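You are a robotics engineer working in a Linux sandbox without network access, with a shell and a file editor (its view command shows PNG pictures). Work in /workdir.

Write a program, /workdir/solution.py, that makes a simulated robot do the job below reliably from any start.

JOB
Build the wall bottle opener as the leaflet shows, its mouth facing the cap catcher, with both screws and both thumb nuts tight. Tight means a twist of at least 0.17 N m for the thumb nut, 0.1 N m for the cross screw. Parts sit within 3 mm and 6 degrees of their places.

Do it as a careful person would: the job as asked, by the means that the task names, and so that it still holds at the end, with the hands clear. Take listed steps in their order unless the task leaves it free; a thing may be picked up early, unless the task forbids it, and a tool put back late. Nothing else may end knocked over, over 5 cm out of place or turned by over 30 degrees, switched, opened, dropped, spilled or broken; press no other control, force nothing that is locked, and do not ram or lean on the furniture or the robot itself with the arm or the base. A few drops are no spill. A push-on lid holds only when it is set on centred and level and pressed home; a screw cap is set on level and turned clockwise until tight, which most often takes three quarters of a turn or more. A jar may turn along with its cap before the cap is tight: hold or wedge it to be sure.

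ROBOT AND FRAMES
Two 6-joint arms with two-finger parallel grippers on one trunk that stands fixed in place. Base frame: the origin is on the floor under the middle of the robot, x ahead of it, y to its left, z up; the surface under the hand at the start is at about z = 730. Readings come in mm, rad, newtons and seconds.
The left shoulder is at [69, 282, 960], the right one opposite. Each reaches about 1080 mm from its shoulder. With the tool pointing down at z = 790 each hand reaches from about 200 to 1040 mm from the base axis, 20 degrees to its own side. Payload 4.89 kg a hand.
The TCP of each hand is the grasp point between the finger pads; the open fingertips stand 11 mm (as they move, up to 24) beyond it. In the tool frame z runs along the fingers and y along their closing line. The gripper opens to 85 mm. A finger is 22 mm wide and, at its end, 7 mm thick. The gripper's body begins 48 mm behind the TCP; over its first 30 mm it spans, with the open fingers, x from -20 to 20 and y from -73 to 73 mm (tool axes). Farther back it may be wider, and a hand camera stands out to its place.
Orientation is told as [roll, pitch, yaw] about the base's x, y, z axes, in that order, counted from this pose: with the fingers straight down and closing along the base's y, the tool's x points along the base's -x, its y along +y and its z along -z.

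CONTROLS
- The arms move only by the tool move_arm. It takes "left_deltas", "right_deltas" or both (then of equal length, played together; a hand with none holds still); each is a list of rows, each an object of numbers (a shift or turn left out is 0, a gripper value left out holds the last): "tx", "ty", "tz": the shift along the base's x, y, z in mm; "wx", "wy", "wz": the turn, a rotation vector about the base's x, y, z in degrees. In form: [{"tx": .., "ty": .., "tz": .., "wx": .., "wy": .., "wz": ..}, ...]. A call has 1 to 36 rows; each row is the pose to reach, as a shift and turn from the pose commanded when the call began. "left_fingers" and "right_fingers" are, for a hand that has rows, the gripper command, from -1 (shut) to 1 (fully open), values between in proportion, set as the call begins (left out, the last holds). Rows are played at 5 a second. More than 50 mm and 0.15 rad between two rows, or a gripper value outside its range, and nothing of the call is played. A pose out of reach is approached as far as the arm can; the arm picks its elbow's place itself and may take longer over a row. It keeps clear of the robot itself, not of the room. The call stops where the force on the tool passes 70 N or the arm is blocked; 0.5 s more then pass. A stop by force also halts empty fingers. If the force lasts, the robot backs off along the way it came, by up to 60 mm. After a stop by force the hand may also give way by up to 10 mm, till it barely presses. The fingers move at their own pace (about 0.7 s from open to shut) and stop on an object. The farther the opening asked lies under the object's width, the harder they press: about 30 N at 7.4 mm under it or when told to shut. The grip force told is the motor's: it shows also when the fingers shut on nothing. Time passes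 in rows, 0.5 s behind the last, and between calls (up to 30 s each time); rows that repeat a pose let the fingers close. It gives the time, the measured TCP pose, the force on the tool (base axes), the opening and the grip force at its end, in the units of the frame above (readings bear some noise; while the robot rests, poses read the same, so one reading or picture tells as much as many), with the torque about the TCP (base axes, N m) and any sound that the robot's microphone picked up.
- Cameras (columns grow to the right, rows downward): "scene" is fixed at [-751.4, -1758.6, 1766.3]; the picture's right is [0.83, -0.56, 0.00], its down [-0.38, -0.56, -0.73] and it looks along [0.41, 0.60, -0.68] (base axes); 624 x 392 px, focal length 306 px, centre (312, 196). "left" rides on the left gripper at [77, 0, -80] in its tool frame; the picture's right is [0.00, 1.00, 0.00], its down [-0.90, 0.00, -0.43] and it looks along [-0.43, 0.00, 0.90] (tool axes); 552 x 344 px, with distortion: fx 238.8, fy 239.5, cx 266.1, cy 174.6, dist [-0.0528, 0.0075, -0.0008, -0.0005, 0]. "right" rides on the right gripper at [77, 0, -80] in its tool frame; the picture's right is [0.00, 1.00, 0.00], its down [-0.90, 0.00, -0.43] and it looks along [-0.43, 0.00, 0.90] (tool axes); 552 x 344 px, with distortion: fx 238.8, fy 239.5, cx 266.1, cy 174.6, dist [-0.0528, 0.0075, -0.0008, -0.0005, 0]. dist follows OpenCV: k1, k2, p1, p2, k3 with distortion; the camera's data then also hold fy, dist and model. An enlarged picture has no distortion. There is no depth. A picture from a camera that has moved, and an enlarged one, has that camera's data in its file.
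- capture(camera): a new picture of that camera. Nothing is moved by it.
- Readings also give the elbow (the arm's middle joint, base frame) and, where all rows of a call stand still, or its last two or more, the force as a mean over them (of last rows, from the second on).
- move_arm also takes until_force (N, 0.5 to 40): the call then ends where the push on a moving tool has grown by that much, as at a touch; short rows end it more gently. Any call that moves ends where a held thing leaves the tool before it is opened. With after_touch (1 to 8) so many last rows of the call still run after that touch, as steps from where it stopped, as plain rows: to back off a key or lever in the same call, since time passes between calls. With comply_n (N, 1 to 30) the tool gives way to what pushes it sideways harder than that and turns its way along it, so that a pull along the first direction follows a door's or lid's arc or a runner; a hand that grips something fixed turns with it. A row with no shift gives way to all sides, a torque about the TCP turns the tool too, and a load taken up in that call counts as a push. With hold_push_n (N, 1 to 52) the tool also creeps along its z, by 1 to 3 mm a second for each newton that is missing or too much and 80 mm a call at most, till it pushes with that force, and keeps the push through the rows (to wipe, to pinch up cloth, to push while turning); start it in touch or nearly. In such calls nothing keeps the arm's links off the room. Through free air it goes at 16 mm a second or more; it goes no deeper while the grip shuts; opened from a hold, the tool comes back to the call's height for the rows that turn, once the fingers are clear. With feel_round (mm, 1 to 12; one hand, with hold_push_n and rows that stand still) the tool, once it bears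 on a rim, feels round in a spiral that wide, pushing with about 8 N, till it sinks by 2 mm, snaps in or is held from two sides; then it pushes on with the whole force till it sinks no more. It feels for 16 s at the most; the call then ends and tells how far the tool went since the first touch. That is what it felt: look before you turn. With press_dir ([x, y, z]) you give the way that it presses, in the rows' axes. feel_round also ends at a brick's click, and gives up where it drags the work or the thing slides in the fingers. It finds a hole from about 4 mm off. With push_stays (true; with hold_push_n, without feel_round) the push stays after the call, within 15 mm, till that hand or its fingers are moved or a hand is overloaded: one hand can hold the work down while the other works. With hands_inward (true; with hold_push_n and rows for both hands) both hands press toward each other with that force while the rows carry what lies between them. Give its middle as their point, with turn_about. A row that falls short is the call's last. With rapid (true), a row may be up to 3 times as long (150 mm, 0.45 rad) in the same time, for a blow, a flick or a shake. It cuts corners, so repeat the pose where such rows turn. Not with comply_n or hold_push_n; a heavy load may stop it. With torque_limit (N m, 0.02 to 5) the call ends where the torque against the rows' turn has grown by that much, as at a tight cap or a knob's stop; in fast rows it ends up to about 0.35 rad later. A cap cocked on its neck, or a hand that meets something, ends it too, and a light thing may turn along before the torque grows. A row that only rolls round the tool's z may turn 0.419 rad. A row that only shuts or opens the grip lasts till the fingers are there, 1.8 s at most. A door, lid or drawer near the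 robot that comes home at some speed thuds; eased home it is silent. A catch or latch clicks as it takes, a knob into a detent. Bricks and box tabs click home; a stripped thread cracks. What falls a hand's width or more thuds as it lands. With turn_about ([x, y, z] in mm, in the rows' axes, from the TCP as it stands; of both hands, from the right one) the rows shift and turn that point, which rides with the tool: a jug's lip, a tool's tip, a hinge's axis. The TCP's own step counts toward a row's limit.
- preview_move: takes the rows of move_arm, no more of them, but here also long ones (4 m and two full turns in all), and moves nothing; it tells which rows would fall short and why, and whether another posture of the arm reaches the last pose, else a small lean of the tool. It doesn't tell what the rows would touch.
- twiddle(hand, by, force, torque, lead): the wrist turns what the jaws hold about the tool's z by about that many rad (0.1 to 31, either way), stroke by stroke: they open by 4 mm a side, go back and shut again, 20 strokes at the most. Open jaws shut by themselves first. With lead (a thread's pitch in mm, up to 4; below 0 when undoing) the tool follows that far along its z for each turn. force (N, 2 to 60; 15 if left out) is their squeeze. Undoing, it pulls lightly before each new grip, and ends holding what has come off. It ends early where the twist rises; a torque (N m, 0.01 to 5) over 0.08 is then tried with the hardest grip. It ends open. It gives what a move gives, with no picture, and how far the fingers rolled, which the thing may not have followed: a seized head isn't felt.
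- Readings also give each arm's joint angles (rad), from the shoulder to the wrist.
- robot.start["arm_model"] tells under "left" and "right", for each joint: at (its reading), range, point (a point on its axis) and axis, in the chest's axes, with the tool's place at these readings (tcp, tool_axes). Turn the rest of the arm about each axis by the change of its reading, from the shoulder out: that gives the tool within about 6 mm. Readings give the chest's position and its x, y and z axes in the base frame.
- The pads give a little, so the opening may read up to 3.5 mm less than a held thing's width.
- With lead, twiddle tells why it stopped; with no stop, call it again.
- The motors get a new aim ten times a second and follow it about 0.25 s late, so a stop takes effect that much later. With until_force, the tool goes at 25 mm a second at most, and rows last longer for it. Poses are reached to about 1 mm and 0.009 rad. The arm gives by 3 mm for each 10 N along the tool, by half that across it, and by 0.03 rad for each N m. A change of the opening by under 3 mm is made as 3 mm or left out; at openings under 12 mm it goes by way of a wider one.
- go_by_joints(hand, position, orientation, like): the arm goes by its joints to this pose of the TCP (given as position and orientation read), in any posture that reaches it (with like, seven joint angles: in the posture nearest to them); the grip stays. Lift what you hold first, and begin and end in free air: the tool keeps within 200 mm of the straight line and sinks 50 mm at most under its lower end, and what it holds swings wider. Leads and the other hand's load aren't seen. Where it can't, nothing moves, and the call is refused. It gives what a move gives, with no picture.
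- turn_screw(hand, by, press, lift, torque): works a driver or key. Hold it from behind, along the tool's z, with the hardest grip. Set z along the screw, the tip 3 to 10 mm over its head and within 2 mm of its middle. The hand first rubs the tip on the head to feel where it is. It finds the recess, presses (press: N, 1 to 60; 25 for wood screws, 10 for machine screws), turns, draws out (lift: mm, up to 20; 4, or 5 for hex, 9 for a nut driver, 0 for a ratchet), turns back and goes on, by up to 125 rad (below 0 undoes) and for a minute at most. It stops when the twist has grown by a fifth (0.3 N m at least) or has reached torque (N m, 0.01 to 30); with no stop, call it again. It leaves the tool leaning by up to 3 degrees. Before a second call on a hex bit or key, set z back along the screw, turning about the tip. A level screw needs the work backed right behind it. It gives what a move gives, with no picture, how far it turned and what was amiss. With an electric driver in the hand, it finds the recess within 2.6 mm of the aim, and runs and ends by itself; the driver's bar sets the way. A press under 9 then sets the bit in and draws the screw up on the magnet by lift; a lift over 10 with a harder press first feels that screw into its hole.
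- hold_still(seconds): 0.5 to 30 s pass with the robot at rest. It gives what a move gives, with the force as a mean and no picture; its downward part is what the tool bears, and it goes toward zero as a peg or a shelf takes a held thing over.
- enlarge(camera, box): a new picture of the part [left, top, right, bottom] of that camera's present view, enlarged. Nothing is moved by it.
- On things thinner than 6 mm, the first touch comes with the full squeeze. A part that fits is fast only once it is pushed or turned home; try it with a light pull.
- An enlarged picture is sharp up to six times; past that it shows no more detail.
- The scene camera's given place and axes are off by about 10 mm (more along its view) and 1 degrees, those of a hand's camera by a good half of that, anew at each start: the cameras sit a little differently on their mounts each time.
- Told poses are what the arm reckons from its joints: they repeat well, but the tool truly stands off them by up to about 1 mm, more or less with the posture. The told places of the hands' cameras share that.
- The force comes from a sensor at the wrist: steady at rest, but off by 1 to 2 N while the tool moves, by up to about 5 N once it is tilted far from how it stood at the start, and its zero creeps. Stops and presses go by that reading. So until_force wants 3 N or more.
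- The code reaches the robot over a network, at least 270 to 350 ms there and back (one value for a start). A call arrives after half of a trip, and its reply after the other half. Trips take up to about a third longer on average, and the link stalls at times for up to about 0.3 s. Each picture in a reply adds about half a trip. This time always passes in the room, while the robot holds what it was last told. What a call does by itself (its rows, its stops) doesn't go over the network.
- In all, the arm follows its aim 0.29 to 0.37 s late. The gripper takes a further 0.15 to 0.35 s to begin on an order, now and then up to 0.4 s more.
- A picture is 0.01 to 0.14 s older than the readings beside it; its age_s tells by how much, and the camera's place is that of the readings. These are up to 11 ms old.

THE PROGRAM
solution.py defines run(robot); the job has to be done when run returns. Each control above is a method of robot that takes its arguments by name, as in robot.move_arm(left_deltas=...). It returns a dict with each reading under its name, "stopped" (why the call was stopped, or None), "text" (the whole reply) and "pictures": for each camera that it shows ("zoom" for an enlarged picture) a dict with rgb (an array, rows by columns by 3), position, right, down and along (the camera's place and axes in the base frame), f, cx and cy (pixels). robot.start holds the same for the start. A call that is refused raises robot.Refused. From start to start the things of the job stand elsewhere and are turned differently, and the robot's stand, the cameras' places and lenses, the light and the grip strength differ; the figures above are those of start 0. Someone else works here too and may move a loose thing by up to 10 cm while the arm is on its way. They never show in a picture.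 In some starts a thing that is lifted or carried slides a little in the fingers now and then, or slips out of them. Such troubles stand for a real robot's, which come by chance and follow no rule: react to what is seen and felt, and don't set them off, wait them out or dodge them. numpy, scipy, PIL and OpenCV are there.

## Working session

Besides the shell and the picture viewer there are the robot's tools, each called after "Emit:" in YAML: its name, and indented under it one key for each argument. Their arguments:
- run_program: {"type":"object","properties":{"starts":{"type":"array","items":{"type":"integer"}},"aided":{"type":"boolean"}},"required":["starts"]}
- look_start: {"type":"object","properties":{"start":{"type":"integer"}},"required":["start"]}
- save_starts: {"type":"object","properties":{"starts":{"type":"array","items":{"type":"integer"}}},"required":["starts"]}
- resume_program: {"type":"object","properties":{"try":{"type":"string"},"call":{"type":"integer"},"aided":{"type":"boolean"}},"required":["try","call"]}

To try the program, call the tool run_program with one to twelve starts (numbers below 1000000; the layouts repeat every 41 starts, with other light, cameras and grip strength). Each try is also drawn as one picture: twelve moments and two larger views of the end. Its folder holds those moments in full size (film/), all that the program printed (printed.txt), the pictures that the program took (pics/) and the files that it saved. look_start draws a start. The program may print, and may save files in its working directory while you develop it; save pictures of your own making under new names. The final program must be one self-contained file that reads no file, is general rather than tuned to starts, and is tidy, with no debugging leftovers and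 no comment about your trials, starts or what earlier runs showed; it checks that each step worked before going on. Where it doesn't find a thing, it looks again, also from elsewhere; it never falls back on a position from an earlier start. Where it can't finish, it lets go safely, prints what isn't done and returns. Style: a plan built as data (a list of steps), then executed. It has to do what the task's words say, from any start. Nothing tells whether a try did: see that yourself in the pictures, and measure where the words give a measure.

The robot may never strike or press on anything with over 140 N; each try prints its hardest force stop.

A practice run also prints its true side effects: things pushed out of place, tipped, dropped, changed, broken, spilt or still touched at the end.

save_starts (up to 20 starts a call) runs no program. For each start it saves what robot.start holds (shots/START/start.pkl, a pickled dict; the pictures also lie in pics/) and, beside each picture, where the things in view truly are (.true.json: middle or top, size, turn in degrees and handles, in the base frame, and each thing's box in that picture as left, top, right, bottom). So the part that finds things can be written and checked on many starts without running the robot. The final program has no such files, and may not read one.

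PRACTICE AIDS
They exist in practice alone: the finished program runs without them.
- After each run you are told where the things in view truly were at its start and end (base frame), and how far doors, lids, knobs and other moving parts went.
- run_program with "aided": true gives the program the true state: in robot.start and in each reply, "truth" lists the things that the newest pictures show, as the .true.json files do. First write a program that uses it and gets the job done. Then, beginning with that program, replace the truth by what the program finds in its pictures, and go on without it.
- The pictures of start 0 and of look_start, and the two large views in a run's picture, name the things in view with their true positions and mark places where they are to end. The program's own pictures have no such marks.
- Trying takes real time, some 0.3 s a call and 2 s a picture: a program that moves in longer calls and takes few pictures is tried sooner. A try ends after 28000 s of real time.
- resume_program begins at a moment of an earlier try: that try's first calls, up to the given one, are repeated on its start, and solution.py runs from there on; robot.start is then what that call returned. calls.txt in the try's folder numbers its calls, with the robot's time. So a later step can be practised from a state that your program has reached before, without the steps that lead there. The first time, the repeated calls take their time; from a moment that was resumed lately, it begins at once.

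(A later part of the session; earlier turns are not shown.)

```bash
cd /workdir && cat src/a_core.py src/b_arm.py src/c_view.py
```

```text
"""Builds the wall bottle opener: opener, screws, catcher panels, slats and thumb nuts, in the leaflet's order."""
import itertools
from collections import Counter
from contextlib import suppress
from dataclasses import dataclass, field
from functools import cached_property

import cv2
import numpy as np
from scipy import ndimage
from scipy.spatial.transform import Rotation

# ---------------------------------------------------------------------------------------------------------------------
# Poses (4 x 4 matrices, mm and degrees)
# ---------------------------------------------------------------------------------------------------------------------

TABLE = 730.0
X, Y, Z = np.eye(3)
TOOL_DOWN = np.diag([-1.0, 1.0, -1.0])


class Setback(Exception):
    """An attempt did not work out; the step may be tried again."""


def vec(*values):
    return np.array(values, float)


def unit(v):
    return v / np.maximum(np.linalg.norm(v, axis=-1, keepdims=True), 1e-12)


def dot(a, b):
    return (a * b).sum(-1)


def wrap(angle, period=360.0):
    return (angle + period / 2) % period - period / 2


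def along(heading):
    return vec(np.cos(np.radians(heading)), np.sin(np.radians(heading)), 0)


def heading_of(v):
    return np.degrees(np.arctan2(v[1], v[0]))


def angle_between(a, b):
    return np.degrees(np.arccos(np.clip(unit(a) @ unit(b), -1, 1)))


def turn(rotvec):
    return Rotation.from_rotvec(rotvec, degrees=True).as_matrix()


def rotvec_of(R):
    return Rotation.from_matrix(R).as_rotvec(degrees=True)


def swing(a, b):
    """The least rotation that takes direction a to direction b."""
    return turn(unit(np.cross(a, b)) * angle_between(a, b))


def pose(p=(0, 0, 0), R=np.eye(3)):
    T = np.eye(4)
    T[:3, :3], T[:3, 3] = R, p
    return T


def flat(x, y, z, yaw=0.0):
    return pose((x, y, z), turn(Z * yaw))


def inv(T):
    return pose(-T[:3, :3].T @ T[:3, 3], T[:3, :3].T)


def apply(T, points):
    return np.asarray(points, float) @ T[:3, :3].T + T[:3, 3]


def shifted(T, shift):
    """A pose, or a stack of them, moved by a shift or by a stack of shifts."""
    change = np.zeros(np.shape(shift)[:-1] + (4, 4))
    change[..., :3, 3] = shift
    return T + change


def yaw_of(T):
    return heading_of(T[:3, 0])


def tool_axes(yaw=0.0, lean=0.0, toward=0.0):
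    """Fingers down and turned by yaw, then leaned so that they point toward a heading."""
    return turn(-lean * along(toward + 90)) @ turn(Z * yaw) @ TOOL_DOWN


def gap(A, B):
    """The distance and the angle between two poses."""
    return np.linalg.norm(A[:3, 3] - B[:3, 3]), np.linalg.norm(rotvec_of(A[:3, :3] @ B[:3, :3].T))


# ---------------------------------------------------------------------------------------------------------------------
# Arms
# ---------------------------------------------------------------------------------------------------------------------

UPPER_ARM, FOREARM, WRIST_SIDE, WRIST_LINK, WRIST_TO_TCP = 425.0, 392.0, 134.0, 100.0, 242.0
MAX_OPENING = 85.0
CAMERA_MOUNT = pose((77, 0, -80), np.column_stack([Y, unit(vec(-0.9027, 0, -0.4303)), unit(vec(-0.4303, 0, 0.9027))]))


def fingertip(opening):
    """How far the fingertips stand beyond the TCP."""
    return np.interp(opening, [0, 12, 25, 42, 64, 85], [24.3, 24.2, 23.5, 21.6, 17.4, 11.0])


class Hand:
    """One arm with its gripper and camera."""

    def __init__(self, robot, side):
        self.robot, self.side = robot, side
        self.sign = 1 if side == "left" else -1
        self.base = np.array(robot.start["chest position"]) + robot.start["arm_model"][side]["point"][0]
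        self.lens_error, self.offset, self.table_colour = np.eye(4), np.zeros(3), None
        self.load = None
        self.read(robot.start)
        self.aim = self.pose

    def read(self, reply):
        self.reply = reply
        R = Rotation.from_euler("xyz", reply[self.side + "_orientation"]).as_matrix() @ TOOL_DOWN
        self.pose = pose(reply[self.side + "_position"] - self.offset, R)
        self.force = np.array(reply.get(self.side + "_mean force", reply[self.side + "_wrist_force"]))
        self.opening = reply[self.side + "_opening"]
        self.squeeze = reply[self.side + "_gripper_force"]
        return reply

    def wrist(self, T):
        """For tool poses: the wrist's middle, the way that the arm heads, and the link that leads to the wrist."""
        middle = T[..., :3, 3] - WRIST_TO_TCP * T[..., :3, 2]
        x, y, _ = np.moveaxis(middle - self.base, -1, 0)
        heading = np.arctan2(y, x) + self.sign * np.arcsin(WRIST_SIDE / np.maximum(np.hypot(x, y), WRIST_SIDE))
        ahead = np.stack([np.cos(heading), np.sin(heading), 0 * heading], -1)
        return middle, ahead, unit(np.cross(T[..., :3, 2], np.cross(Z, ahead)))

    def roll(self, T):
        link = self.wrist(T)[2]
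        return np.degrees(np.arctan2(-dot(T[..., :3, 1], link), -dot(T[..., :3, 0], link)))

    def heading(self, point):
        """The yaw at which the wrist is not rolled, with the fingers down at a point."""
        return heading_of(self.wrist(pose(point, TOOL_DOWN))[1])

    def reaches(self, T, spare=0.0):
        middle, ahead, link = self.wrist(T)
        forearm_end = middle - WRIST_LINK * link - self.base
        stretch = np.hypot(dot(forearm_end, ahead), forearm_end[..., 2])
        bend = np.degrees(np.arctan2(link[..., 2], dot(link, ahead)))
        return ((270 + spare < stretch) & (stretch < UPPER_ARM + FOREARM - 6 - spare) & (-60 < bend) & (bend < 100)
                & (np.abs(dot(T[..., :3, 2], np.cross(Z, ahead))) < 0.95) & (np.abs(self.roll(T)) < 170 - spare / 2))

    def between(self, A, B, step=45.0, angle_step=8.0):
        """Poses from A to B on a straight line; the hand rolls the way that its wrist allows."""
        lean = rotvec_of(swing(A[:3, 2], B[:3, 2]))
        twist = rotvec_of((turn(lean) @ A[:3, :3]).T @ B[:3, :3])[2]
        shift = B[:3, 3] - A[:3, 3]
        untwisted = pose(B[:3, 3], turn(lean) @ A[:3, :3])
        roll = self.roll(A) + wrap(self.roll(untwisted) - self.roll(A))
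        twist -= 360 * round((self.roll(B) - (roll - twist)) / 360)
        count = max(1, int(np.ceil(max(np.linalg.norm(shift) / step, np.hypot(np.linalg.norm(lean), twist) / angle_step))))
        return [pose(A[:3, 3] + s * shift, turn(s * lean) @ A[:3, :3] @ turn(Z * s * twist))
                for s in np.arange(1, count + 1) / count]

    def play(self, poses, opening=None, pressing=False, **options):
        """One call of move_arm through these poses. A hand that falls short of them aims from where it is, unless it is
        meant to be pressing on something."""
        rows = [dict(zip(("tx", "ty", "tz", "wx", "wy", "wz"),
                         map(float, np.r_[T[:3, 3] - self.aim[:3, 3], rotvec_of(T[:3, :3] @ self.aim[:3, :3].T)])))
                for T in poses]
        options[self.side + "_deltas"] = rows
        if opening is not None:
            options[self.side + "_fingers"] = float(np.clip(2 * opening / MAX_OPENING - 1, -1, 1))
        reply = self.read(self.robot.move_arm(**options))
        DEV.call(self, options, reply)  # DEV
        distance, angle = gap(self.pose, poses[-1])
        self.aim = self.pose if reply["stopped"] or not pressing and (distance > 1.5 or angle > 1) else poses[-1]
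        if self.load and "left the tool" in (reply["stopped"] or ""):
            self.lose()
        return reply

    def lose(self):
        load, self.load = self.load, None
        load.thing.pose, load.thing.lost = self.pose @ load.held, True
        raise Setback(f"the {load.thing.kind.name} slipped out of the fingers")

    def follow(self, path, opening=None):
        """Follows poses through free air, and checks that the hand got there."""
        while path:
            count = next((i for i, T in enumerate(path[:36]) if gap(T, self.aim)[1] > 160), 36)
            end = path[:count][-1]
            reply = self.play(path[:count], opening)
            if not reply["stopped"] and 1.5 < gap(self.pose, end)[0] < 15:
                reply = self.play(self.between(self.aim, end, 10))
            distance, angle = gap(self.pose, end)
            if reply["stopped"] or distance > 4 or angle > 3:
                raise Setback(f"the {self.side} hand fell short by {distance:.0f} mm ({reply['stopped']})")
            path, opening = path[count:], None

    def move(self, goal, opening=None, step=25.0):
        self.follow(self.between(self.aim, goal, step), opening)

    def settle(self, goal):
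        """Moves to a pose close by, and aims off once if the hand misses it sideways."""
        self.move(goal)
        miss = (goal[:3, 3] - self.pose[:3, 3]) * vec(1, 1, 0)
        if np.linalg.norm(miss) > 0.65:
            self.play([shifted(self.aim, 0.7 * miss)])

    def wiggle(self, width, twist):
        """Presses down lightly and circles outward, so that the load drops into a hole close by."""
        start, k = self.pose, np.arange(26)
        shifts = [width * min(0.3 + i / 25, 1) * along(55 * i) - Z * min(0.5 + i / 10, 1.4) for i in k]
        path = [pose(start[:3, 3] + shift, turn(Z * twist * np.sin(0.65 * i)) @ start[:3, :3]) for i, shift in zip(k, shifts)]
        self.play(path + [shifted(start, -Z * 1.4)], pressing=True)

    def feel(self, shift, force=4.0, step=4.0):
        """Moves by a shift or till it touches something, and tells whether it did."""
        return bool(self.play(self.between(self.aim, shifted(self.aim, shift), step), until_force=force)["stopped"])

    def fingers(self, opening):
        self.play([self.aim], opening, pressing=True)

    def use(self, skill, **arguments):
        reply = self.read(getattr(self.robot, skill)(hand=self.side, **arguments))
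        self.aim = self.pose
        return reply

    def look(self, point=None, span=None):
        """An enlarged picture that shows a span of mm round a point, or all that the fingers leave free."""
        box = vec(106, 4, 426, 204)
        if point is not None:
            lens = self.robot.start["pictures"][self.side]
            size = vec(*lens["rgb"].shape[1::-1])
            p = apply(inv(self.pose @ CAMERA_MOUNT @ self.lens_error), point)
            half = size * np.clip(span * lens["f"] / p[2] / size[1], 1 / 6, 1) / 2
            middle = np.clip(lens["f"] * p[:2] / p[2] + (lens["cx"], lens["cy"]), half, size - half)
            box = np.r_[middle - half, middle + half]
        reply = self.robot.enlarge(camera=self.side, box=[int(v) for v in box])
        view = View(reply["pictures"]["zoom"], self)
        self.pose = view.tool
        DEV.picture(self, reply)  # DEV
        return view


# ---------------------------------------------------------------------------------------------------------------------
# Pictures, and fitting known shapes to them
# ---------------------------------------------------------------------------------------------------------------------


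def block(x, y, z):
    """A box as its low and its high corner, from its three ranges."""
    return np.array([sorted(x), sorted(y), sorted(z)], float).T


def corners_of(box):
    return np.array(list(itertools.product(*box.T)))


def hidden(points, eye, boxes):
    """Which points lie behind or in one of the boxes, seen from the eye."""
    out = np.zeros(len(points), bool)
    ray = points - eye
    ray = np.where(np.abs(ray) < 1e-9, 1e-9, ray)
    for low, high in boxes:
        a, b = (low - eye) / ray, (high - eye) / ray
        enter, leave = np.minimum(a, b).max(1), np.maximum(a, b).min(1)
        out |= (enter < leave) & (enter < 1) & (leave > 0)
    return out


def sample(image, uv, border=cv2.BORDER_CONSTANT):
    return cv2.remap(image, uv.astype(np.float32), None, cv2.INTER_LINEAR, borderMode=border)


def finger_boxes(opening, margin=0.0):
    """The fingers and their links, in the tool frame."""
    tip, m = fingertip(opening), margin
    boxes = [block((-20 - m, 20 + m), (-45 - m, 45 + m), (-80, -48 + m))]
    for s in (-1, 1):
        inner = opening / 2 - m
        boxes += [block((-11 - m, 11 + m), (s * inner, s * (opening / 2 + 7.5 + m)), (tip - 38, tip + m)),
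                  block((-8 - m, 8 + m), (s * inner, s * (opening / 2 + 14 + m)), (tip - 38, tip - 6 + m)),
                  block((-14 - m, 14 + m), (s * inner, s * (opening / 2 + 27 + m)), (-70, tip - 39 + m)),
                  block((-20 - m, 20 + m), (s * 0.3 * inner, s * (62 + 0.12 * opening + m)), (-80, tip - 56 + m))]
    return boxes


# Colours are logarithms: red over green, green over blue and brightness, counted from the table's colour. Each material
# has a mean, a spread and the correlations between the three.
MATERIALS = {
    "table": ((0, 0, -0.04), (0.014, 0.017, 0.12), (0.5, -0.3, -0.3)),
    "paper": ((-0.01, -0.03, 0.2), (0.017, 0.018, 0.08), (0.5, -0.1, -0.1)),
    "black": ((0.01, -0.03, -0.83), (0.016, 0.018, 0.14), (0.3, 0, 0)),
    "green": ((-0.38, 0.29, -0.43), (0.045, 0.052, 0.15), (-0.8, 0.5, -0.5)),
    "oak": ((0.23, 0.27, -0.24), (0.03, 0.051, 0.13), (0.5, -0.6, -0.2)),
    "maple": ((0.12, 0.19, -0.11), (0.044, 0.056, 0.29), (0.9, -0.8, -0.8)),
    "walnut": ((0.12, 0.11, -0.63), (0.024, 0.033, 0.23), (0.7, -0.2, -0.1)),
    "redwood": ((0.46, 0.04, -0.73), (0.054, 0.031, 0.14), (0.7, -0.3, -0.3)),
    "red": ((0.9, 0.02, -0.67), (0.144, 0.05, 0.29), (0.8, -0.8, -0.8)),
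    "brass": ((0.2, 0.88, -0.52), (0.042, 0.097, 0.27), (0.7, -0.8, -0.6)),
}


def likelihood(colours, material):
    mean, spread, (ab, al, bl) = MATERIALS[material]
    whiten = np.linalg.cholesky(np.linalg.inv(np.outer(spread, spread) * [[1, ab, al], [ab, 1, bl], [al, bl, 1]])).T
    z = cv2.transform(colours, np.column_stack([whiten, -whiten @ mean]))
    return np.float32(np.linalg.det(whiten)) * cv2.pow(1 + cv2.transform(z * z, np.full((1, 3), 0.25)), -3.5)


class View:
    """An undistorted picture from a hand's camera, with the camera's place and what stands in front of it."""

    def __init__(self, picture, hand):
        self.hand, self.rgb = hand, picture["rgb"].astype(np.float32)
        self.f, self.middle = picture["f"], vec(picture["cx"], picture["cy"])
        axes = Rotation.from_matrix(np.column_stack([picture["right"], picture["down"], picture["along"]])).as_matrix()
        self.reading = pose(hand.pose[:3, 3] + hand.offset, axes @ CAMERA_MOUNT[:3, :3].T)
        self.finger_boxes, self.screens = finger_boxes(hand.opening, 1.0), []
        self.tone = cv2.GaussianBlur(self.rgb + 25, (0, 0), 0.8)
        self.mount()

    def mount(self):
        """Places the camera by what is known of its hand."""
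        self.tool = shifted(self.reading, -self.hand.offset)
        self.frame = self.tool @ CAMERA_MOUNT @ self.hand.lens_error

    @cached_property
    def colours(self):
        logs = np.log(cv2.GaussianBlur(self.rgb, (0, 0), 0.7) + 8)
        return cv2.transform(logs, np.array([[1, -1, 0], [0, 1, -1], [1 / 3] * 3]))

    @cached_property
    def likelihoods(self):
        return sum(likelihood(self.colours - self.hand.table_colour, material) for material in MATERIALS)

    def share(self, material, covered):
        """How likely each pixel is to show a material. Steel has no colour of its own: where known things cover the table
        it is what is grey, and elsewhere what is grey, stands out from its surroundings and glitters."""
        colours = self.colours - self.hand.table_colour
        if material != "steel":
            return likelihood(colours, material) / self.likelihoods
        size, tint = colours.shape[1::-1], np.hypot(colours[..., 0] + 0.015, colours[..., 1] + 0.035)
        scale = self.scale(self.at_height(vec(*size) / 2, TABLE))
        grey = np.exp(-(tint / 0.13) ** 4)
        levels = np.clip(np.where(grey[..., None] > 0.5, colours, (0, 0, -0.2)) * 80 + 128, 0, 255).astype(np.uint8)
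        small = cv2.resize(levels, None, None, 0.5 / scale, 0.5 / scale, cv2.INTER_AREA)
        surroundings = (cv2.resize(cv2.medianBlur(small, 13), size).astype(np.float32) - 128) / 80
        contrast = np.minimum(np.linalg.norm((colours - surroundings) * np.float32([10, 10, 3]), axis=-1), 1.5) * grey
        dy, dx = np.array(np.gradient(colours[..., 2])) * scale * cv2.erode(grey, np.ones((3, 3)))
        xx, xy, yy = (cv2.GaussianBlur(product, (0, 0), 3 * scale) for product in (dx * dx, dx * dy, dy * dy))
        glitter = np.clip((xx + yy - np.hypot(xx - yy, 2 * xy)) / 0.05 ** 2, 0, 1)
        on_things = np.exp(-(tint / np.maximum(0.55 * cv2.GaussianBlur(tint, (0, 0), 8 * scale), 0.05)) ** 4)
        return np.minimum(cv2.GaussianBlur(np.maximum(contrast * glitter, covered * on_things), (0, 0), 0.6 * scale), 1)

    def outline(self, screens, margin=0.0):
        """The pixels that show boxes, each given with its pose."""
        mask = np.zeros(self.rgb.shape[:2], np.uint8)
        for T, box in screens:
            corners = apply(T, corners_of(box + [[-margin], [margin]]))
            if self.scale(corners).max() > 0:
                cv2.fillConvexPoly(mask, cv2.convexHull(np.clip(self.project(corners), -9999, 9999).round().astype(np.int32)), 1)
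        return mask > 0

    @property
    def eye(self):
        return self.frame[:3, 3]

    def project(self, points):
        p = apply(inv(self.frame), points)
        return self.f * p[..., :2] / np.maximum(p[..., 2:], 1) + self.middle - 0.5

    def rays(self, pixels):
        xy = (np.asarray(pixels, float) + 0.5 - self.middle) / self.f
        return np.concatenate([xy, np.ones_like(xy[..., :1])], -1) @ self.frame[:3, :3].T

    def at_height(self, pixels, z):
        ray = self.rays(pixels)
        return self.eye + ray * (z - self.eye[2]) / ray[..., 2:]

    def scale(self, point):
        """Pixels for each mm at a point."""
        return self.f / apply(inv(self.frame), point)[..., 2]

    def sees(self, points, border=3):
        uv = self.project(points)
        seen = np.all((uv > border) & (uv < vec(*self.rgb.shape[1::-1]) - 1 - border), axis=1)
        for T, boxes in [(self.tool, self.finger_boxes)] + self.screens:
            seen &= ~hidden(apply(inv(T), points), apply(inv(T), self.eye), boxes)
        return seen

    def steps(self, uv, normal, reach):
        """How strongly the colour changes along each normal, for offsets within the reach."""
        offsets = np.arange(-np.ceil(reach) - 1, np.ceil(reach) + 1.1, 0.5)
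        line = uv[:, None] + normal[:, None] * offsets[None, :, None]
        tangent = normal[:, None, ::-1] * vec(1, -1)
        tones = sum(sample(self.tone, line + k * tangent, cv2.BORDER_REPLICATE) for k in (-1.5, 0, 1.5)) / 3
        change = (tones[:, 2:] - tones[:, :-2]) / ndimage.uniform_filter1d(tones, 25, axis=1, mode="nearest")[:, 1:-1]
        grey = change.mean(2, keepdims=True)
        return offsets[1:-1], np.sqrt(grey[..., 0] ** 2 + 6 * ((change - grey) ** 2).mean(2))


class Shape:
    """The edges of a rigid thing, in its own frame, and the boxes that hide them."""

    def __init__(self, bevel=0.0):
        self.bevel = bevel
        self.rows = np.zeros((0, 4, 3))
        self.boxes = []

    def line(self, a, b, face_a=Z, face_b=Z, spacing=2.5, inset=1.0):
        a, b = vec(*a), vec(*b)
        length = np.linalg.norm(b - a)
        at = np.linspace(inset, length - inset, max(2, int(length / spacing)))
        self.rows = np.r_[self.rows, [[a + s * unit(b - a), unit(b - a), face_a, face_b] for s in at]]

    def ring(self, centre, radius, count=20, face=Z):
        spokes = [along(a) for a in np.arange(count) * 360 / count]
        self.rows = np.r_[self.rows, [[centre + radius * s, np.cross(Z, s), face, face] for s in spokes]]

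    def rim(self, x, y, z):
        corners = [(x[0], y[0], z), (x[1], y[0], z), (x[1], y[1], z), (x[0], y[1], z)]
        for a, b in zip(corners, corners[1:] + corners[:1]):
            self.line(a, b)

    def solid(self, x, y, z, foot=True):
        """The twelve edges of a box, or the eight above its foot."""
        box = block(x, y, z)
        self.boxes.append(box + [[0.2], [-0.2]])
        for axis, i, j in itertools.product(range(3), (0, 1), (0, 1)):
            u, v = (axis + 1) % 3, (axis + 2) % 3
            a, b = box.copy()
            a[u] = b[u] = box[i, u]
            a[v] = b[v] = box[j, v]
            if foot or b[2] > box[0, 2]:
                self.line(a, b, np.eye(3)[u] * (2 * i - 1), np.eye(3)[v] * (2 * j - 1))

    def edges(self, eye):
        """The points and directions of the edges that show from an eye."""
        points, tangents, face_a, face_b = self.rows.transpose(1, 0, 2)
        a, b = dot(unit(eye - points), face_a), dot(unit(eye - points), face_b)
        shows = (np.maximum(a, b) > 0.05) & ~hidden(points, eye, self.boxes)
        share = np.where(np.minimum(a, b) > 0, 0.5, (a > b) == (a + b > 0))[:, None]
        cut = self.bevel * (dot(face_a, face_b) < 0.5)[:, None] * (share * face_a + (1 - share) * face_b)
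        return (points - cut)[shows], tangents[shows]


class Round:
    """The edges of a turned thing, from its outline: (radius, height) from the foot up. Rings are further circles, as
    (radius, height, the way their face looks)."""

    def __init__(self, outline, rings=(), spacing=1.0):
        self.outline, self.spacing = np.array(outline, float), spacing
        slope = unit(np.diff(self.outline, axis=0))
        self.normals = slope[:, ::-1] * vec(1, -1)
        circles = [(*self.outline[i + 1], self.normals[i], self.normals[i + 1])
                   for i in range(len(slope) - 1) if slope[i] @ slope[i + 1] < 0.85]
        circles += [(r, z, vec(*face), vec(*face)) for r, z, face in rings]
        self.rows = np.array([[r * s + z * Z, np.cross(Z, s), a[0] * s + a[1] * Z, b[0] * s + b[1] * Z]
                              for r, z, a, b in circles
                              for s in map(along, np.linspace(0, 360, max(10, int(6 * r / spacing)), endpoint=False))])

    def edges(self, eye):
        points, tangents, face_a, face_b = self.rows.transpose(1, 0, 2)
        sight = unit(eye - points)
        shows = np.maximum(dot(sight, face_a), dot(sight, face_b)) > 0.05
        points, tangents = [points[shows]], [tangents[shows]]
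        for a, b, (out, up) in zip(self.outline, self.outline[1:], self.normals):
            length = np.linalg.norm(b - a)
            cosine = (a[0] * out - (eye[2] - a[1]) * up) / max(out * np.hypot(*eye[:2]), 1e-9)
            if abs(cosine) < 1 and length > 1.5 * self.spacing:
                for sign in (-1, 1):
                    spoke = along(heading_of(eye) + sign * np.degrees(np.arccos(cosine)))
                    ends = np.array([r * spoke + z * Z for r, z in (a, b)])
                    count = int(length / self.spacing * 1.5)
                    points.append(ends[0] + np.outer((np.arange(count) + 0.5) / count, ends[1] - ends[0]))
                    tangents.append(np.tile(unit(ends[1] - ends[0]), (count, 1)))
        points, tangents = np.concatenate(points), np.concatenate(tangents)
        path = points[:, None] + unit(eye - points)[:, None] * (self.spacing * np.arange(1, 25))[:, None]
        radius = np.interp(path[..., 2], *self.outline.T[::-1], left=0, right=0)
        shows = ~np.any(np.hypot(path[..., 0], path[..., 1]) < radius - 0.3, axis=1)
        return points[shows], tangents[shows]


def nudge(T, delta):
    return T @ pose(delta[:3], turn(delta[3:]))


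def match_edges(view, shape, T, reach):
    """Finds the picture's edge across each edge point of the shape, within so many mm."""
    points, tangents = shape.edges(apply(inv(T), view.eye))
    seen = view.sees(apply(T, points))
    points, tangents = points[seen], tangents[seen]
    if len(points) == 0:
        return points, np.zeros((0, 2)), np.zeros(0), np.zeros(0)
    uv = view.project(apply(T, points))
    normal = unit(view.project(apply(T, points + 0.2 * tangents)) - uv)[:, ::-1] * vec(1, -1)
    reach = max(reach * view.scale(apply(T, points.mean(0))), 2.0)
    offsets, step = view.steps(uv, normal, reach)
    peaks = (step[:, 1:-1] >= step[:, :-2]) & (step[:, 1:-1] > step[:, 2:])
    worth = np.sqrt(step[:, 1:-1]) * peaks * np.exp(-(offsets[1:-1] / reach) ** 2)
    best, row = worth.argmax(1) + 1, np.arange(len(uv))
    before, peak, after = step[row, best - 1], step[row, best], step[row, best + 1]
    offset = offsets[best] + 0.25 * (after - before) / np.maximum(2 * peak - before - after, 1e-6)
    weight = np.clip((peak - 0.012) / 0.05, 0, 1) * peaks[row, best - 1]
    return points, normal, (uv * normal).sum(1) + offset * (weight > 0), weight


@dataclass
class Fit:
    pose: np.ndarray
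    support: float
    count: int


FLAT, LEVEL, FREE = (50, 50, 0, 0, 0, 50), (50, 50, 50, 0, 0, 50), (50,) * 6


def fit(views, shape, start, slack=FLAT, reaches=(5, 3, 2, 1, 0.7), about=None, lens_slack=(0,) * 6):
    """Moves a shape till its edges lie on the pictures' edges. Slack is the likely error of the start along and about
    the axes of a frame, the shape's own if none is given; with lens_slack the camera's place on its hand is found too."""
    about = start if about is None else about
    inner = inv(about) @ start
    sigma = vec(*slack, *lens_slack)
    free = np.flatnonzero(sigma)
    frames = [view.frame for view in views]
    delta = np.zeros(12)

    def placed(d):
        return nudge(about, d[:6]) @ inner

    def misses(d, matches):
        out, T = [], placed(d)
        for view, frame, (points, normal, target, _) in zip(views, frames, matches):
            view.frame = nudge(frame, d[6:]) if any(lens_slack) else frame
            out.append((view.project(apply(T, points)) * normal).sum(1) - target)
        return np.concatenate(out)

    for reach in reaches:
        matches = [match_edges(view, shape, placed(delta), reach) for view in views]
        weight = np.concatenate([m[3] for m in matches])
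        if len(weight) < 8:
            return Fit(start, 0.0, 0)
        pixel = np.concatenate([np.full(len(m[3]), view.scale(start[:3, 3])) for view, m in zip(views, matches)])
        slope = np.column_stack([misses(delta + 0.01 * np.eye(12)[i], matches) for i in free])
        miss = misses(delta, matches)
        slope = (slope - miss[:, None]) / 0.01
        change = np.zeros(len(free))
        for width in (1.0, 0.6, 0.4, 0.3, 0.3):
            trust = weight / (1 + ((miss + slope @ change) / np.maximum(width * reach * pixel, 0.5)) ** 2) ** 2
            trust /= np.maximum(pixel / 3, 1) ** 2
            normal_matrix = slope.T @ (slope * trust[:, None]) + np.diag(sigma[free] ** -2.0)
            change = -np.linalg.solve(normal_matrix, slope.T @ (trust * miss) + delta[free] / sigma[free] ** 2)
        delta[free] += change
        miss = misses(delta, matches)
    agrees = np.abs(miss) < np.maximum(0.5 * reaches[-1] * pixel, 0.9)
    return Fit(placed(delta), float(np.mean(agrees * np.minimum(2 * weight, 1))), len(miss))
```

```bash
cd /workdir && cat src/d_parts.py src/e_plan.py
```

```text
# ---------------------------------------------------------------------------------------------------------------------
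# The parts. Each has its origin in the middle of its foot as it stands when fitted.
# ---------------------------------------------------------------------------------------------------------------------

BOARD_TOP, POCKET_FLOOR, GROOVE_FLOOR, NOTCH_FLOOR, SLAT_TOP, STUD_TOP = 20.0, 17.0, 14.0, 64.0, 76.0, 82.0
POCKET_X, SCREW_Y, SIDE_X, SIDE_Y, BOTTOM_X, STUDS_X = -75.0, 31.0, 92.0, 52.0, 130.0, (66.0, 118.0)
FLANGE, HOOD_Y = 4.0, 20.3
HOOD = [(-23, 4), (-16.5, 22), (-5.5, 28.5), (8, 32), (22, 30), (22, 4)]


def both(half):
    return -half, half


def board_shape():
    shape = Shape()
    shape.solid(both(150), both(65), (0, BOARD_TOP), foot=False)
    shape.rim((POCKET_X - 26.6, POCKET_X + 26.6), both(40.6), BOARD_TOP)
    for s in (-1, 1):
        shape.line((39.6, 57.4 * s, BOARD_TOP), (144.4, 57.4 * s, BOARD_TOP))
        shape.line((39.6, 46.6 * s, BOARD_TOP), (124, 46.6 * s, BOARD_TOP))
        shape.line((39.6, 46.6 * s, BOARD_TOP), (39.6, 57.4 * s, BOARD_TOP))
        shape.line((BOTTOM_X + 5.4 * s, -46, BOARD_TOP), (BOTTOM_X + 5.4 * s, 46, BOARD_TOP))
        shape.ring(vec(POCKET_X, SCREW_Y * s, POCKET_FLOOR), 2.5, 12)
    for radius in (4.5, 8):
        shape.ring(vec(-131, 0, BOARD_TOP), radius)
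    return shape


def opener_shape():
    shape = Shape()
    shape.solid(both(26), both(40), (0, FLANGE))
    shape.boxes += [block((-16, 21.5), both(HOOD_Y - 0.3), (3, 21)), block((-5, 21.5), both(HOOD_Y - 0.3), (3, 28))]
    faces = [unit(vec(a[1] - b[1], 0, b[0] - a[0])) for a, b in zip(HOOD, HOOD[1:])]
    for s in (-1, 1):
        shape.ring(vec(0, SCREW_Y * s, FLANGE), 3.4, 14)
        for a, b, face in zip(HOOD, HOOD[1:], faces):
            shape.line((a[0], HOOD_Y * s, a[1]), (b[0], HOOD_Y * s, b[1]), Y * s, face, inset=0.5)
        shape.line((-23, HOOD_Y * s, FLANGE), (22, HOOD_Y * s, FLANGE), Y * s, Y * s)
        shape.line((22, 17 * s, FLANGE), (22, 17 * s, 21.5), X, X)
    shape.line((22, -HOOD_Y, 30), (22, HOOD_Y, 30), X, Z)
    shape.line((22, -17, 21.5), (22, 17, 21.5), X, X)
    return shape


def side_shape():
    shape = Shape(bevel=0.6)
    shape.boxes.append(block(both(4.8), both(51.8), (0.2, 49.8)))
    outline = [(-52, 0), (-52, 56), (-43.5, 56), (-43.5, 50), (-8.5, 50), (-8.5, 56), (8.5, 56), (8.5, 50), (43.5, 50),
               (43.5, 56), (52, 56), (52, 0), (-52, 0)]
    faces = [unit(vec(0, a[1] - b[1], b[0] - a[0])) for a, b in zip(outline, outline[1:])]
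    for a, b, face, next_face in zip(outline, outline[1:], faces, faces[1:] + faces[:1]):
        shape.line((-5, *b), (5, *b), face, next_face, spacing=1.5)
        for s in (-1, 1):
            shape.line((5 * s, *a), (5 * s, *b), X * s, face)
    return shape


def plain_shape(x, y, z, hole=None):
    shape = Shape(bevel=0.6)
    shape.solid(both(x / 2), both(y / 2), (0, z))
    if hole:
        shape.ring(Z * z, hole / 2)
        shape.ring(Z * 0, hole / 2, face=-Z)
    return shape


def leaflet_shape():
    shape = Shape()
    shape.line((0, -210, 0), (0, 210, 0), spacing=4)
    for y in both(210):
        shape.line((0, y, 0), apply(LEAFLET_LEAN, (0, y, 120)), spacing=4)
    return shape


LEAFLET_LEAN = pose(R=turn(Y * 20))
SCREW_SHAPE = Round([(0, 0), (2.1, 0), (2.8, 1.4), (2.8, 10.7), (5.45, 10.7), (5.45, 13.7), (3.8, 15.2), (0, 15.2)],
                    spacing=0.5)
NUT_SHAPE = Round([(0, 0), (6.5, 0), (6.5, 5), (12.3, 5), (12.3, 14.5), (11.5, 15), (0, 15)],
                  [(3.3, 15, (0, 1)), (3.3, 0, (0, -1))])
DRIVER_SHAPE = Round([(0, 0), (0.8, 0), (2.8, 2.6), (2.9, 98), (8, 98), (12.4, 103), (12.5, 123), (15.6, 140), (16.3, 190),
                      (14.5, 198), (10, 202), (4, 204), (0, 204)],
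                     [(2.9, 15, (1, 0)), (12.5, 123, (1, 0)), (16.3, 187, (1, 0))], spacing=1.5)


@dataclass(eq=False)
class Grip:
    """The tool's pose in a thing's frame, the width that it pinches, and whether the thing can be fitted in this grip."""
    tool: np.ndarray
    width: float
    cost: float
    final: bool


def pinches(point, closing, approach, width, leans=(0,), spots=((0, 8),), cost=0.0, final=True):
    """Grips on a point, leaned about the closing line. A spot is where the point lies on the pads: how far toward
    their leading edge, and how far behind their tip."""
    grips = []
    for lean, (across, depth), flip in itertools.product(leans, spots, (1, -1)):
        z = turn(closing * lean) @ approach
        R = np.column_stack([np.cross(flip * closing, z), flip * closing, z])
        spot = vec(-across * flip * (np.sign(lean) or 1), 0, fingertip(width) - depth)
        grips.append(Grip(pose(vec(*point) - R @ spot, R), width, cost + abs(across) / 20, final))
    return grips


def all_round(size, closing, approach, cost):
    """Grips across a board of this size from every side, none so deep that the board would meet the palm."""
    grips = []
    for angle in np.arange(0, 360, 22.5):
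        way = turn(closing * angle) @ approach
        point = Z * size[2] / 2 - way * max(np.abs(way) @ size / 2 - 25, 0)
        grips += pinches(point, closing, way, closing @ size, spots=[(0, 8)], cost=cost, final=False)
    return grips


def by_the_edges(size, closing, face, offsets, cost):
    """Grips across a board that lies on either face, on the lower corners of the pads."""
    return [grip for way in (face, -face) for offset in offsets
            for grip in pinches(Z * size[2] / 2 + Y * offset + way * (face @ size / 2 - 3.5), closing, -way, closing @ size,
                                LEANS, [(6, 3.5)], cost + abs(offset) / 50, final=False)]


def half_turns(middle, *axes):
    return [np.eye(4)] + [pose(middle) @ pose(R=turn(180 * axis)) @ pose(-middle) for axis in axes]


def disc(radius, z):
    """Boxes that together make up a disc."""
    return [(flat(0, 0, 0, yaw), block(both(radius), both(0.42 * radius), z)) for yaw in (0, 45, 90, 135)]


def skin(box, spacing):
    """Points all over a box."""
    axes = [np.linspace(a, b, int(np.ceil((b - a) / spacing)) + 1) for a, b in box.T]
    points = np.array(list(itertools.product(*axes)))
    return points[np.any((points == box[0]) | (points == box[1]), axis=1)]


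def upright(*boxes):
    return [(np.eye(4), box) for box in boxes]


@dataclass
class Coat:
    """Patches of surface in one material: their middles, and their normals scaled by their areas."""
    material: str
    points: np.ndarray
    areas: np.ndarray


def box_coat(material, bulk, spacing):
    points, areas = [], []
    for (T, box), axis, end in itertools.product(bulk, range(3), (0, 1)):
        counts = np.where(np.arange(3) == axis, 1, np.maximum(np.round((box[1] - box[0]) / spacing), 2)).astype(int)
        size = np.where(np.arange(3) == axis, 1, (box[1] - box[0]) / counts)
        patches = box[0] + (np.array(list(np.ndindex(*counts))) + 0.5) * size
        patches[:, axis] = box[end, axis]
        points.append(apply(T, patches))
        areas.append(np.tile(T[:3, axis] * (2 * end - 1) * size.prod(), (len(patches), 1)))
    points, areas = np.concatenate(points), np.concatenate(areas)
    outside = np.ones(len(points), bool)
    for T, box in bulk:
        probes = apply(inv(T), points + 0.1 * unit(areas))
        outside &= np.any((probes < box[0]) | (probes > box[1]), axis=1)
    return Coat(material, points[outside], areas[outside])


def round_coat(material, shape, spacing, *heights):
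    points, areas = [], []
    for a, b, (out, up) in zip(shape.outline, shape.outline[1:], shape.normals):
        rings = int(np.ceil(np.linalg.norm(b - a) / spacing))
        for radius, z in a + np.outer((np.arange(rings) + 0.5) / rings, b - a):
            count = max(4, int(2 * np.pi * radius / spacing))
            for spoke in map(along, np.arange(count) * 360 / count):
                if not heights or any(low <= z <= high for low, high in heights):
                    points.append(radius * spoke + z * Z)
                    areas.append((out * spoke + up * Z) * 2 * np.pi * radius / count * np.linalg.norm(b - a) / rings)
    return Coat(material, np.array(points), np.array(areas))


@dataclass(eq=False)
class Kind:
    """Bulk is a list of (pose, box). Coats are what it shows of which material; one material's name stands for all of
    its bulk. Twins are the poses in which it is the same. Rests are the tilts, as rotation vectors, in which it can lie,
    and topples are tilts from which it drops into the first rest."""
    name: str
    shape: object
    bulk: list
    coats: object = ()
    grips: list = field(default_factory=list)
    twins: list = field(default_factory=lambda: [np.eye(4)])
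    rests: list = field(default_factory=lambda: [Z * 0])
    topples: list = field(default_factory=list)

    def __post_init__(self):
        self.corners = np.concatenate([apply(T, corners_of(box)) for T, box in self.bulk])
        self.middle = (self.corners.min(0) + self.corners.max(0)) / 2
        self.radius = np.linalg.norm(self.corners - self.middle, axis=1).max()
        self.turned = isinstance(self.shape, Round)
        self.unfit = np.array([0 if grip.final else np.inf for grip in self.grips])
        self.skin = np.concatenate([apply(T, skin(box, 9)) for T, box in self.bulk])
        if isinstance(self.coats, str):
            self.coats = [box_coat(self.coats, self.bulk, self.radius / 6)]

    def spins(self, tilt):
        """Whether it looks the same from every side when it lies at this tilt."""
        return self.turned and abs(turn(tilt)[2, 2]) > 0.99

    def lowest(self, R):
        """How far above its origin its lowest point is, with these axes."""
        if self.turned:
            return (self.shape.outline @ vec(-np.hypot(*R[2, :2]), R[2, 2])).min()
        return (self.corners @ R[2]).min()

    def lying(self, R, x, y, floor=TABLE):
        """Its pose with these axes, its middle over a point and its lowest point on the floor."""
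        return pose((*(vec(x, y) - R[:2] @ self.middle), floor - self.lowest(R)), R)


SPINS = [flat(0, 0, 0, yaw) for yaw in range(0, 360, 15)]
LEANS = (0, -15, 15, -30, 30, -45, 45)
SCREW_SHANK, SCREW_HEAD, SCREW_LENGTH, SCREW_TILT = 10.7, 12.2, 15.2, 74.5
RACK_FLOOR, RACK_PITCH = 8.0, 48.0
SIDE_SIZE, BOTTOM_SIZE, SLAT_SIZE = vec(10, 104, 56), vec(10, 93, 49), vec(34, 122, 12)

BOARD = Kind("backboard", board_shape(), upright(
    block(both(150), both(65), (0, BOARD_TOP)), *[block((x - 3, x + 3), both(3), (0, STUD_TOP)) for x in STUDS_X]),
    [box_coat("oak", upright(block(both(150), both(65), (0, BOARD_TOP))), 18)])
OPENER = Kind("opener", opener_shape(),
              upright(block(both(26), both(40), (0, FLANGE)), block((-23, 22), both(HOOD_Y), (0, 22)),
                      block((-11, 22), both(HOOD_Y), (0, 32))), "red",
              pinches((4, 0, 20), Y, -Z, 2 * HOOD_Y, LEANS, [(0, 9)])
              + pinches((0, 0, 3), X, -Z, 52, LEANS[1:], [(8.5, 1)], cost=2, final=False)
              + pinches((0, 0, 2), X, -Z, 52, range(90, 271, 15), [(0, 8)], cost=2, final=False)
              + pinches((6, 0, 20), Y, -Z, 2 * HOOD_Y, (-60, -75, 60, 75), [(0, 6)], cost=1, final=False),
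              rests=[Y * 0, X * 127, X * -127, Y * 180, Y * 98], topples=[X * 60, X * -60])
SIDE = Kind("side panel", side_shape(),
            upright(block(both(5), both(52), (0, 50)),
                    *[block(both(5), y, (0, 56)) for y in ((-52, -43.5), both(8.5), (43.5, 52))]), "maple",
            pinches((0, 0, 35), X, -Z, 10, LEANS[:3], [(0, 12)]) + pinches((0, 0, 41), X, -Z, 10, LEANS, [(0, 11)], cost=0.4)
            + all_round(SIDE_SIZE, X, -Z, 1) + by_the_edges(SIDE_SIZE, Z, X, [0], 0)
            + by_the_edges(vec(10, 104, 50), Z, X, [-26, 26], 0.5),
            half_turns(Z * 28, Z), [Y * 0, Y * 90, X * 90])
BOTTOM = Kind("bottom panel", plain_shape(*BOTTOM_SIZE), upright(block(both(5), both(46.5), (0, 49))), "maple",
              [grip for y in (-28, 28) for grip in pinches((0, y, 35), X, -Z, 10, LEANS, [(0, 11)])]
              + all_round(BOTTOM_SIZE, X, -Z, 1) + by_the_edges(BOTTOM_SIZE, Z, X, [0, -25, 25], 0),
              half_turns(Z * 24.5, X, Y, Z), [Y * 0, Y * 90, X * 90])
SLAT = Kind("slat", plain_shape(*SLAT_SIZE, hole=7), upright(block(both(17), both(61), (0, 12))), "redwood",
            [grip for y in (0, -30, 30) for grip in pinches((0, y, 9), X, -Z, 34, spots=[(0, 3.5)], cost=abs(y) / 30)]
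            + by_the_edges(SLAT_SIZE, X, Z, [0, -25, 25, -48, 48], 0.5) + all_round(SLAT_SIZE, Z, X, 1),
            half_turns(Z * 6, X, Y, Z), [Y * 0, Y * 90, X * 90])
SCREW = Kind("screw", SCREW_SHAPE, disc(3, (0, 11)) + disc(5.45, (SCREW_SHANK, SCREW_LENGTH)), [round_coat("steel", SCREW_SHAPE, 2)],
             pinches((0, 0, SCREW_HEAD), Y, -Z, 10.9, (14,), [(-7.2, 2.8)])
             + pinches((0, 0, SCREW_HEAD), Y, -Z, 10.9, (SCREW_TILT,), [(0, 4.3)], final=False)
             + pinches((0, 0, SCREW_HEAD), Y, -Z, 10.9, (30, 45, 60), [(-7.5, 3)], final=False)
             + pinches((0, 0, SCREW_HEAD), Y, -Z, 10.9, (90, 105, 118), [(7.5, 3)], final=False)
             + pinches((0, 0, SCREW_HEAD + 0.6), Y, -Z, 10.9, (135, 150), [(9, 1.2)], cost=1, final=False)
             + pinches((0, 0, 2.8), Y, -Z, 5.6, (120, 135, 150, 180), [(6, 3)], cost=1, final=False)
             + pinches((0, 0, 7.8), turn(Y * -SCREW_TILT) @ X, turn(Y * -SCREW_TILT) @ -Z, 15.7, LEANS, [(7.5, 2)], 2, False),
             SPINS, [Y * SCREW_TILT, Y * 180])
NUT = Kind("thumb nut", NUT_SHAPE, disc(6.5, (0, 5)) + disc(12.5, (5, 15)), [round_coat("brass", NUT_SHAPE, 4)],
           pinches((0, 0, 10), Y, -Z, 25, spots=[(0, 5)])
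           + pinches((0, 0, 10), Y, -Z, 25, range(15, 181, 15), [(0, 4), (-7, 3), (7, 3)], cost=0.3, final=False)
           + pinches((0, 0, 7), Y, -Z, 25, range(105, 151, 15), [(-3, 2.5), (-7, 2.5)], cost=0.6, final=False)
           + [grip for skew in (-22, -11, 11, 22) for lean in (60, 75, 90, 105) for way in [turn(Y * lean) @ -Z]
              for grip in pinches((0, 0, 10), turn(way * skew) @ Y, way, 26, spots=[(0, 4), (-7, 3), (7, 3)],
                                  cost=2 + abs(skew) / 11, final=False)],
           SPINS, [Y * 0, Y * 90, Y * 180, Y * 41])
DRIVER_COLLAR = pinches((0, 0, 113), Y, -Z, 25, (90, 75, 105), [(0, 6)])
DRIVER_BUTT = pinches((0, 0, 180), Y, -Z, 32, spots=[(0, 19)])
DRIVER = Kind("screwdriver", DRIVER_SHAPE, disc(3, (0, 98)) + disc(12.5, (98, 130)) + disc(16.3, (130, 204)),
              [round_coat("green", DRIVER_SHAPE, 8, (98, 123), (187, 204)), round_coat("black", DRIVER_SHAPE, 10, (123, 187)),
               round_coat("steel", DRIVER_SHAPE, 8, (0, 98))],
              DRIVER_COLLAR + pinches((0, 0, 113), Y, -Z, 25, (60, 120), [(0, 6)], final=False)
              + pinches((0, 0, 160), Y, -Z, 32, range(45, 136, 15), [(0, 8)], final=False), SPINS, [Y * 87.3])
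RACK_BULK = upright(block(both(65.5), both(35), (0, RACK_FLOOR)),
                    *[block((a * s, b * s), both(35), (0, 26)) for a, b in ((5.5, 42.5), (53.5, 65.5)) for s in (-1, 1)])
RACK = Kind("panel rack", plain_shape(131, 70, 26), RACK_BULK,
            [box_coat("maple", upright(*[block((x - 5, x + 5), both(50), (38, 59)) for x in (-RACK_PITCH, 0, RACK_PITCH)]), 12)])
SCREW_BLOCK = Kind("screw block", plain_shape(90, 40, 22), upright(block(both(45), both(20), (0, 22))), "walnut")
NUT_BOARD = Kind("nut board", plain_shape(110, 50, 18),
                 upright(block(both(55), both(25), (0, 18)), block(both(30), both(3), (0, 26))), "walnut")
LEAFLET = Kind("leaflet", leaflet_shape(),
               [(LEAFLET_LEAN, block((0, 6), both(212), (0, 295))), (pose(X * 196) @ inv(LEAFLET_LEAN), block((-6, 0), both(212), (0, 280)))],
               [box_coat("paper", [(LEAFLET_LEAN, block((0, 0.1), y, z)) for y, z in
                                   ((both(210), (0, 10)), ((-210, -200), (10, 80)), ((200, 210), (10, 80)))], 12),
                box_coat("table", upright(block((-16, -4), both(225), (0, 0.1))), 16)])


# ---------------------------------------------------------------------------------------------------------------------
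# Room for the arm, and the choice of grips
# ---------------------------------------------------------------------------------------------------------------------

MAP_CORNER, MAP_SIZE = vec(300, -800), (1000, 1600)


@dataclass(eq=False)
class Thing:
    """Its place, in the board's frame, is set once it is fitted, and its home is where the robot first took it from. Of a
    lost thing the pose is only where it last was."""
    kind: Kind
    pose: np.ndarray
    place: np.ndarray = None
    home: np.ndarray = None
    lost: bool = False
    tight: bool = False

    @property
    def middle(self):
        return apply(self.pose, self.kind.middle)

    @property
    def boxes(self):
        return [(self.pose @ T, box) for T, box in self.kind.bulk]


FINGER = np.r_[skin(block(both(11), (0, 7), (-7, 0)), 5), skin(block(both(11), (0, 14), (-38, -7)), 6)]
KNUCKLE = np.r_[skin(block(both(14), (0, 26), (-52, -39)), 13), skin(block(both(20), (0, 30), (-72, -58)), 14)]
BODY = np.concatenate(
    [skin(box, 18) for box in (block(both(20), both(68), (-98, -66)), block((-57, -30), both(18), (-125, -83)),
                               block((60, 99), both(14), (-118, -83)))]
    + [[39 * along(a) + z * Z for a in range(0, 360, 24) for z in range(-205, -99, 21)]])
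BALL = 48 * unit(np.array([p for p in itertools.product((-1, 0, 1), (-1, 0, 1), (-1, 0)) if any(p)], float))


def carried(poses, points):
    return points @ np.swapaxes(poses[:, :3, :3], 1, 2) + poses[:, None, :3, 3]


class Relief:
    """The height of everything on the table, mm by mm."""

    def __init__(self, things):
        self.heights = np.full(MAP_SIZE, TABLE, np.float32)
        self.widened = {0: self.heights}
        for thing in things:
            for T, box in thing.boxes:
                self.add(T, box)

    def add(self, T, box):
        corners = apply(T, corners_of(box))[:, :2] - MAP_CORNER
        low, high = (np.clip(c, 0, MAP_SIZE).astype(int) for c in (corners.min(0), corners.max(0) + 2))
        x, y = np.mgrid[low[0]:high[0], low[1]:high[1]]
        feet = apply(inv(T), np.stack([x + MAP_CORNER[0], y + MAP_CORNER[1], 0 * x], -1))
        up = np.where(np.abs(T[2, :3]) < 1e-9, 1e-9, T[2, :3])
        a, b = (box[0] - feet) / up, (box[1] - feet) / up
        bottom, top = np.minimum(a, b).max(-1), np.maximum(a, b).min(-1)
        self.heights[x, y] = np.maximum(self.heights[x, y], np.where(top >= bottom, top, 0))

    def at(self, points, margin=0):
        """The greatest height within a margin of each point."""
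        if margin not in self.widened:
            self.widened[margin] = cv2.dilate(
                self.heights, cv2.getStructuringElement(cv2.MORPH_ELLIPSE, (2 * margin + 1,) * 2))
        cells = np.clip(np.round(points[..., :2] - MAP_CORNER), 0, np.subtract(MAP_SIZE, 1)).astype(int)
        return self.widened[margin][cells[..., 0], cells[..., 1]]

    def above(self, points, margin):
        return (points[..., 2] - self.at(points, margin)).min(-1)

    def room(self, hand, poses, width, opening, margin=1):
        """How far the hand could sink from each pose while its fingers are anywhere from a width to an opening."""
        def pair(points, span):
            points = points + vec(0, span / 2, fingertip(width))
            return np.r_[points, points * vec(1, -1, 1)]
        fingers = np.concatenate([pair(FINGER, span) for span in np.linspace(width, opening, 2 + int(opening - width) // 16)])
        if len(poses) == 0:
            return np.zeros(0)
        middle, ahead, link = hand.wrist(poses)
        elbow_side = hand.sign * np.cross(Z, ahead)
        joints = np.stack([middle, middle - 50 * link] + [middle - 105 * link + s * elbow_side for s in (0, 45, 90, 135)], 1)
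        return np.min([self.above(carried(poses, fingers), margin),
                       self.above(carried(poses, np.r_[pair(KNUCKLE, opening), BODY]), 8) - 4,
                       self.above((joints[:, :, None] + BALL).reshape(len(poses), -1, 3), 20) - 15], axis=0)

    def shows(self, point, eye):
        path = point + np.outer(np.arange(4, 200, 2), unit(eye - point))
        return self.above(path, 0) > 0


def way_in(tool):
    """The way that the fingers come down on a thing: as steeply as they can without moving along their closing line."""
    closing = tool[..., :3, 1]
    return unit(closing * closing[..., 2:] - Z)


def holds(relief, hand, T, kind, grips, hardness=1.0, leeway=0.0, shunned=()):
    """For each grip, the best tool pose for a thing at this pose, and its cost; that is infinite if none will do.
    Shunned tool poses have failed before."""
    poses = T @ np.array(kind.twins)[:, None] @ np.array([grip.tool for grip in grips])
    widths, skew = np.array([grip.width for grip in grips]), np.abs(poses[..., 2, 1])
    usable = (skew < (0.3 if kind.turned else 0.8)) & (poses[..., 2, 2] < -0.4)
    usable[usable] = hand.reaches(poses[usable], -leeway) & hand.reaches(shifted(poses[usable], Z * 70), -leeway)
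    costs = np.full(usable.shape, np.inf)
    for width in set(widths[usable.any(0)]):
        chosen = usable & (widths == width)
        chosen[chosen] = relief.room(hand, poses[chosen], width, width + 6) > 0.3 - leeway
        for back in (12, 30):
            askew = chosen & (skew > 0.3)
            chosen[askew] = relief.room(hand, shifted(poses[askew], -back * way_in(poses[askew])), width, width + 6) > 0
        tools = poses[chosen]
        costs[chosen] = (hardness * (np.degrees(np.arccos(np.clip(-tools[:, 2, 2], -1, 1))) / 45) ** 2 + 10 * skew[chosen]
                         + 0.8 * (relief.room(hand, tools, width, width + 9, margin=3) < 0)
                         + 0.5 * ~hand.reaches(tools, 25) + 0.4 * (hand.roll(tools) / 170) ** 2)
    for tool in shunned:
        costs += 2 * (np.abs((poses - tool)[..., :3, :] * (40, 40, 40, 1)).max((-1, -2)) < 8)
    best = costs.argmin(0), np.arange(len(grips))
    return costs[best] + [grip.cost / 2 for grip in grips], poses[best]


def hold_costs(relief, hands, T, kind, **options):
    costs, poses = zip(*[holds(relief, hand, T, kind, kind.grips, **options) for hand in hands])
    return np.array(costs), np.array(poses)


@dataclass
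class Leg:
    """One carry: by this hand in this grip, from a tool pose to a stop on the table or, with no stop, to its goal."""
    hand: Hand
    grip: Grip
    tool: np.ndarray
    stop: np.ndarray


def next_leg(relief, hands, thing, finish, stops, shunned=()):
    """The first carry of the cheapest way to get a thing into a grip for its job, or None. Finish is what the job costs
    with each hand in each grip. Stops are pairs of the pose in which it is let go and the pose in which it then lies."""
    kind, stop_cost = thing.kind, 2.5
    first, tools = hold_costs(relief, hands, thing.pose, kind, shunned=shunned)
    options = [(first + finish, None)]
    if np.isfinite(first.min()) and (first + finish).min() > first.min() + finish.min() + stop_cost:
        arrive = np.array([hold_costs(relief, hands, T, kind)[0] for T, _ in stops])
        leave = np.array([costs if T is then else hold_costs(relief, hands, then, kind)[0]
                          for costs, (T, then) in zip(arrive, stops)])
        onward, between = (leave + finish).min((1, 2)), (leave[:, None] + arrive[None]).min((2, 3))
        for _ in range(2):
            onward = np.minimum(onward, (between + onward + stop_cost).min(1))
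        options += [(first + costs + stop_cost + rest, T) for (T, _), costs, rest in zip(stops, arrive, onward)]
    costs, stop = min(options, key=lambda option: option[0].min())
    h, g = np.unravel_index(costs.argmin(), costs.shape)
    return Leg(hands[h], kind.grips[g], tools[h, g], stop) if np.isfinite(costs.min()) else None


def rake(relief, others, hand, thing, anchor, distance):
    """A way to draw a point of a thing toward a hand with shut fingers: its cost, the tool's pose behind the thing and
    its shift. Others is the relief without the thing."""
    floor = others.at(thing.middle)
    outward, options = heading_of(anchor - hand.base), [(np.inf, None, None)]
    for aside, lean, yaw in itertools.product((0, -30, 30, -60, 60, -90, 90), (0, 12, 24, 36, 45), (0, 90, -90)):
        way, R = -along(outward + aside), tool_axes(outward + aside + yaw, lean, outward)
        lowest = ((corners_of(block(both(11), both(7), (0, fingertip(0))))) @ R[2]).min()
        start = pose(np.r_[(anchor - fingertip(0) * R[:, 2])[:2], floor + 1.5 - lowest], R)
        behind = shifted(start[None], -np.outer(np.arange(6, thing.kind.radius + 40, 3), way))
        clear = relief.room(hand, behind, 0, 0, margin=3) > 0.5
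        start = behind[clear.argmax()]
        path = shifted(start[None], np.outer(np.arange(0, distance + 12, 4), way))
        if (clear.any() and anchor[0] + way[0] * distance > 480 and hand.reaches(path).all() and hand.reaches(shifted(start, Z * 70))
                and others.room(hand, path, 0, 0).min() > 0.5):
            options.append(((lean / 30) ** 2 + (aside / 45) ** 2 + (yaw == 0) / 3, start, way * (distance + 5)))
    return min(options, key=lambda option: option[0])
```

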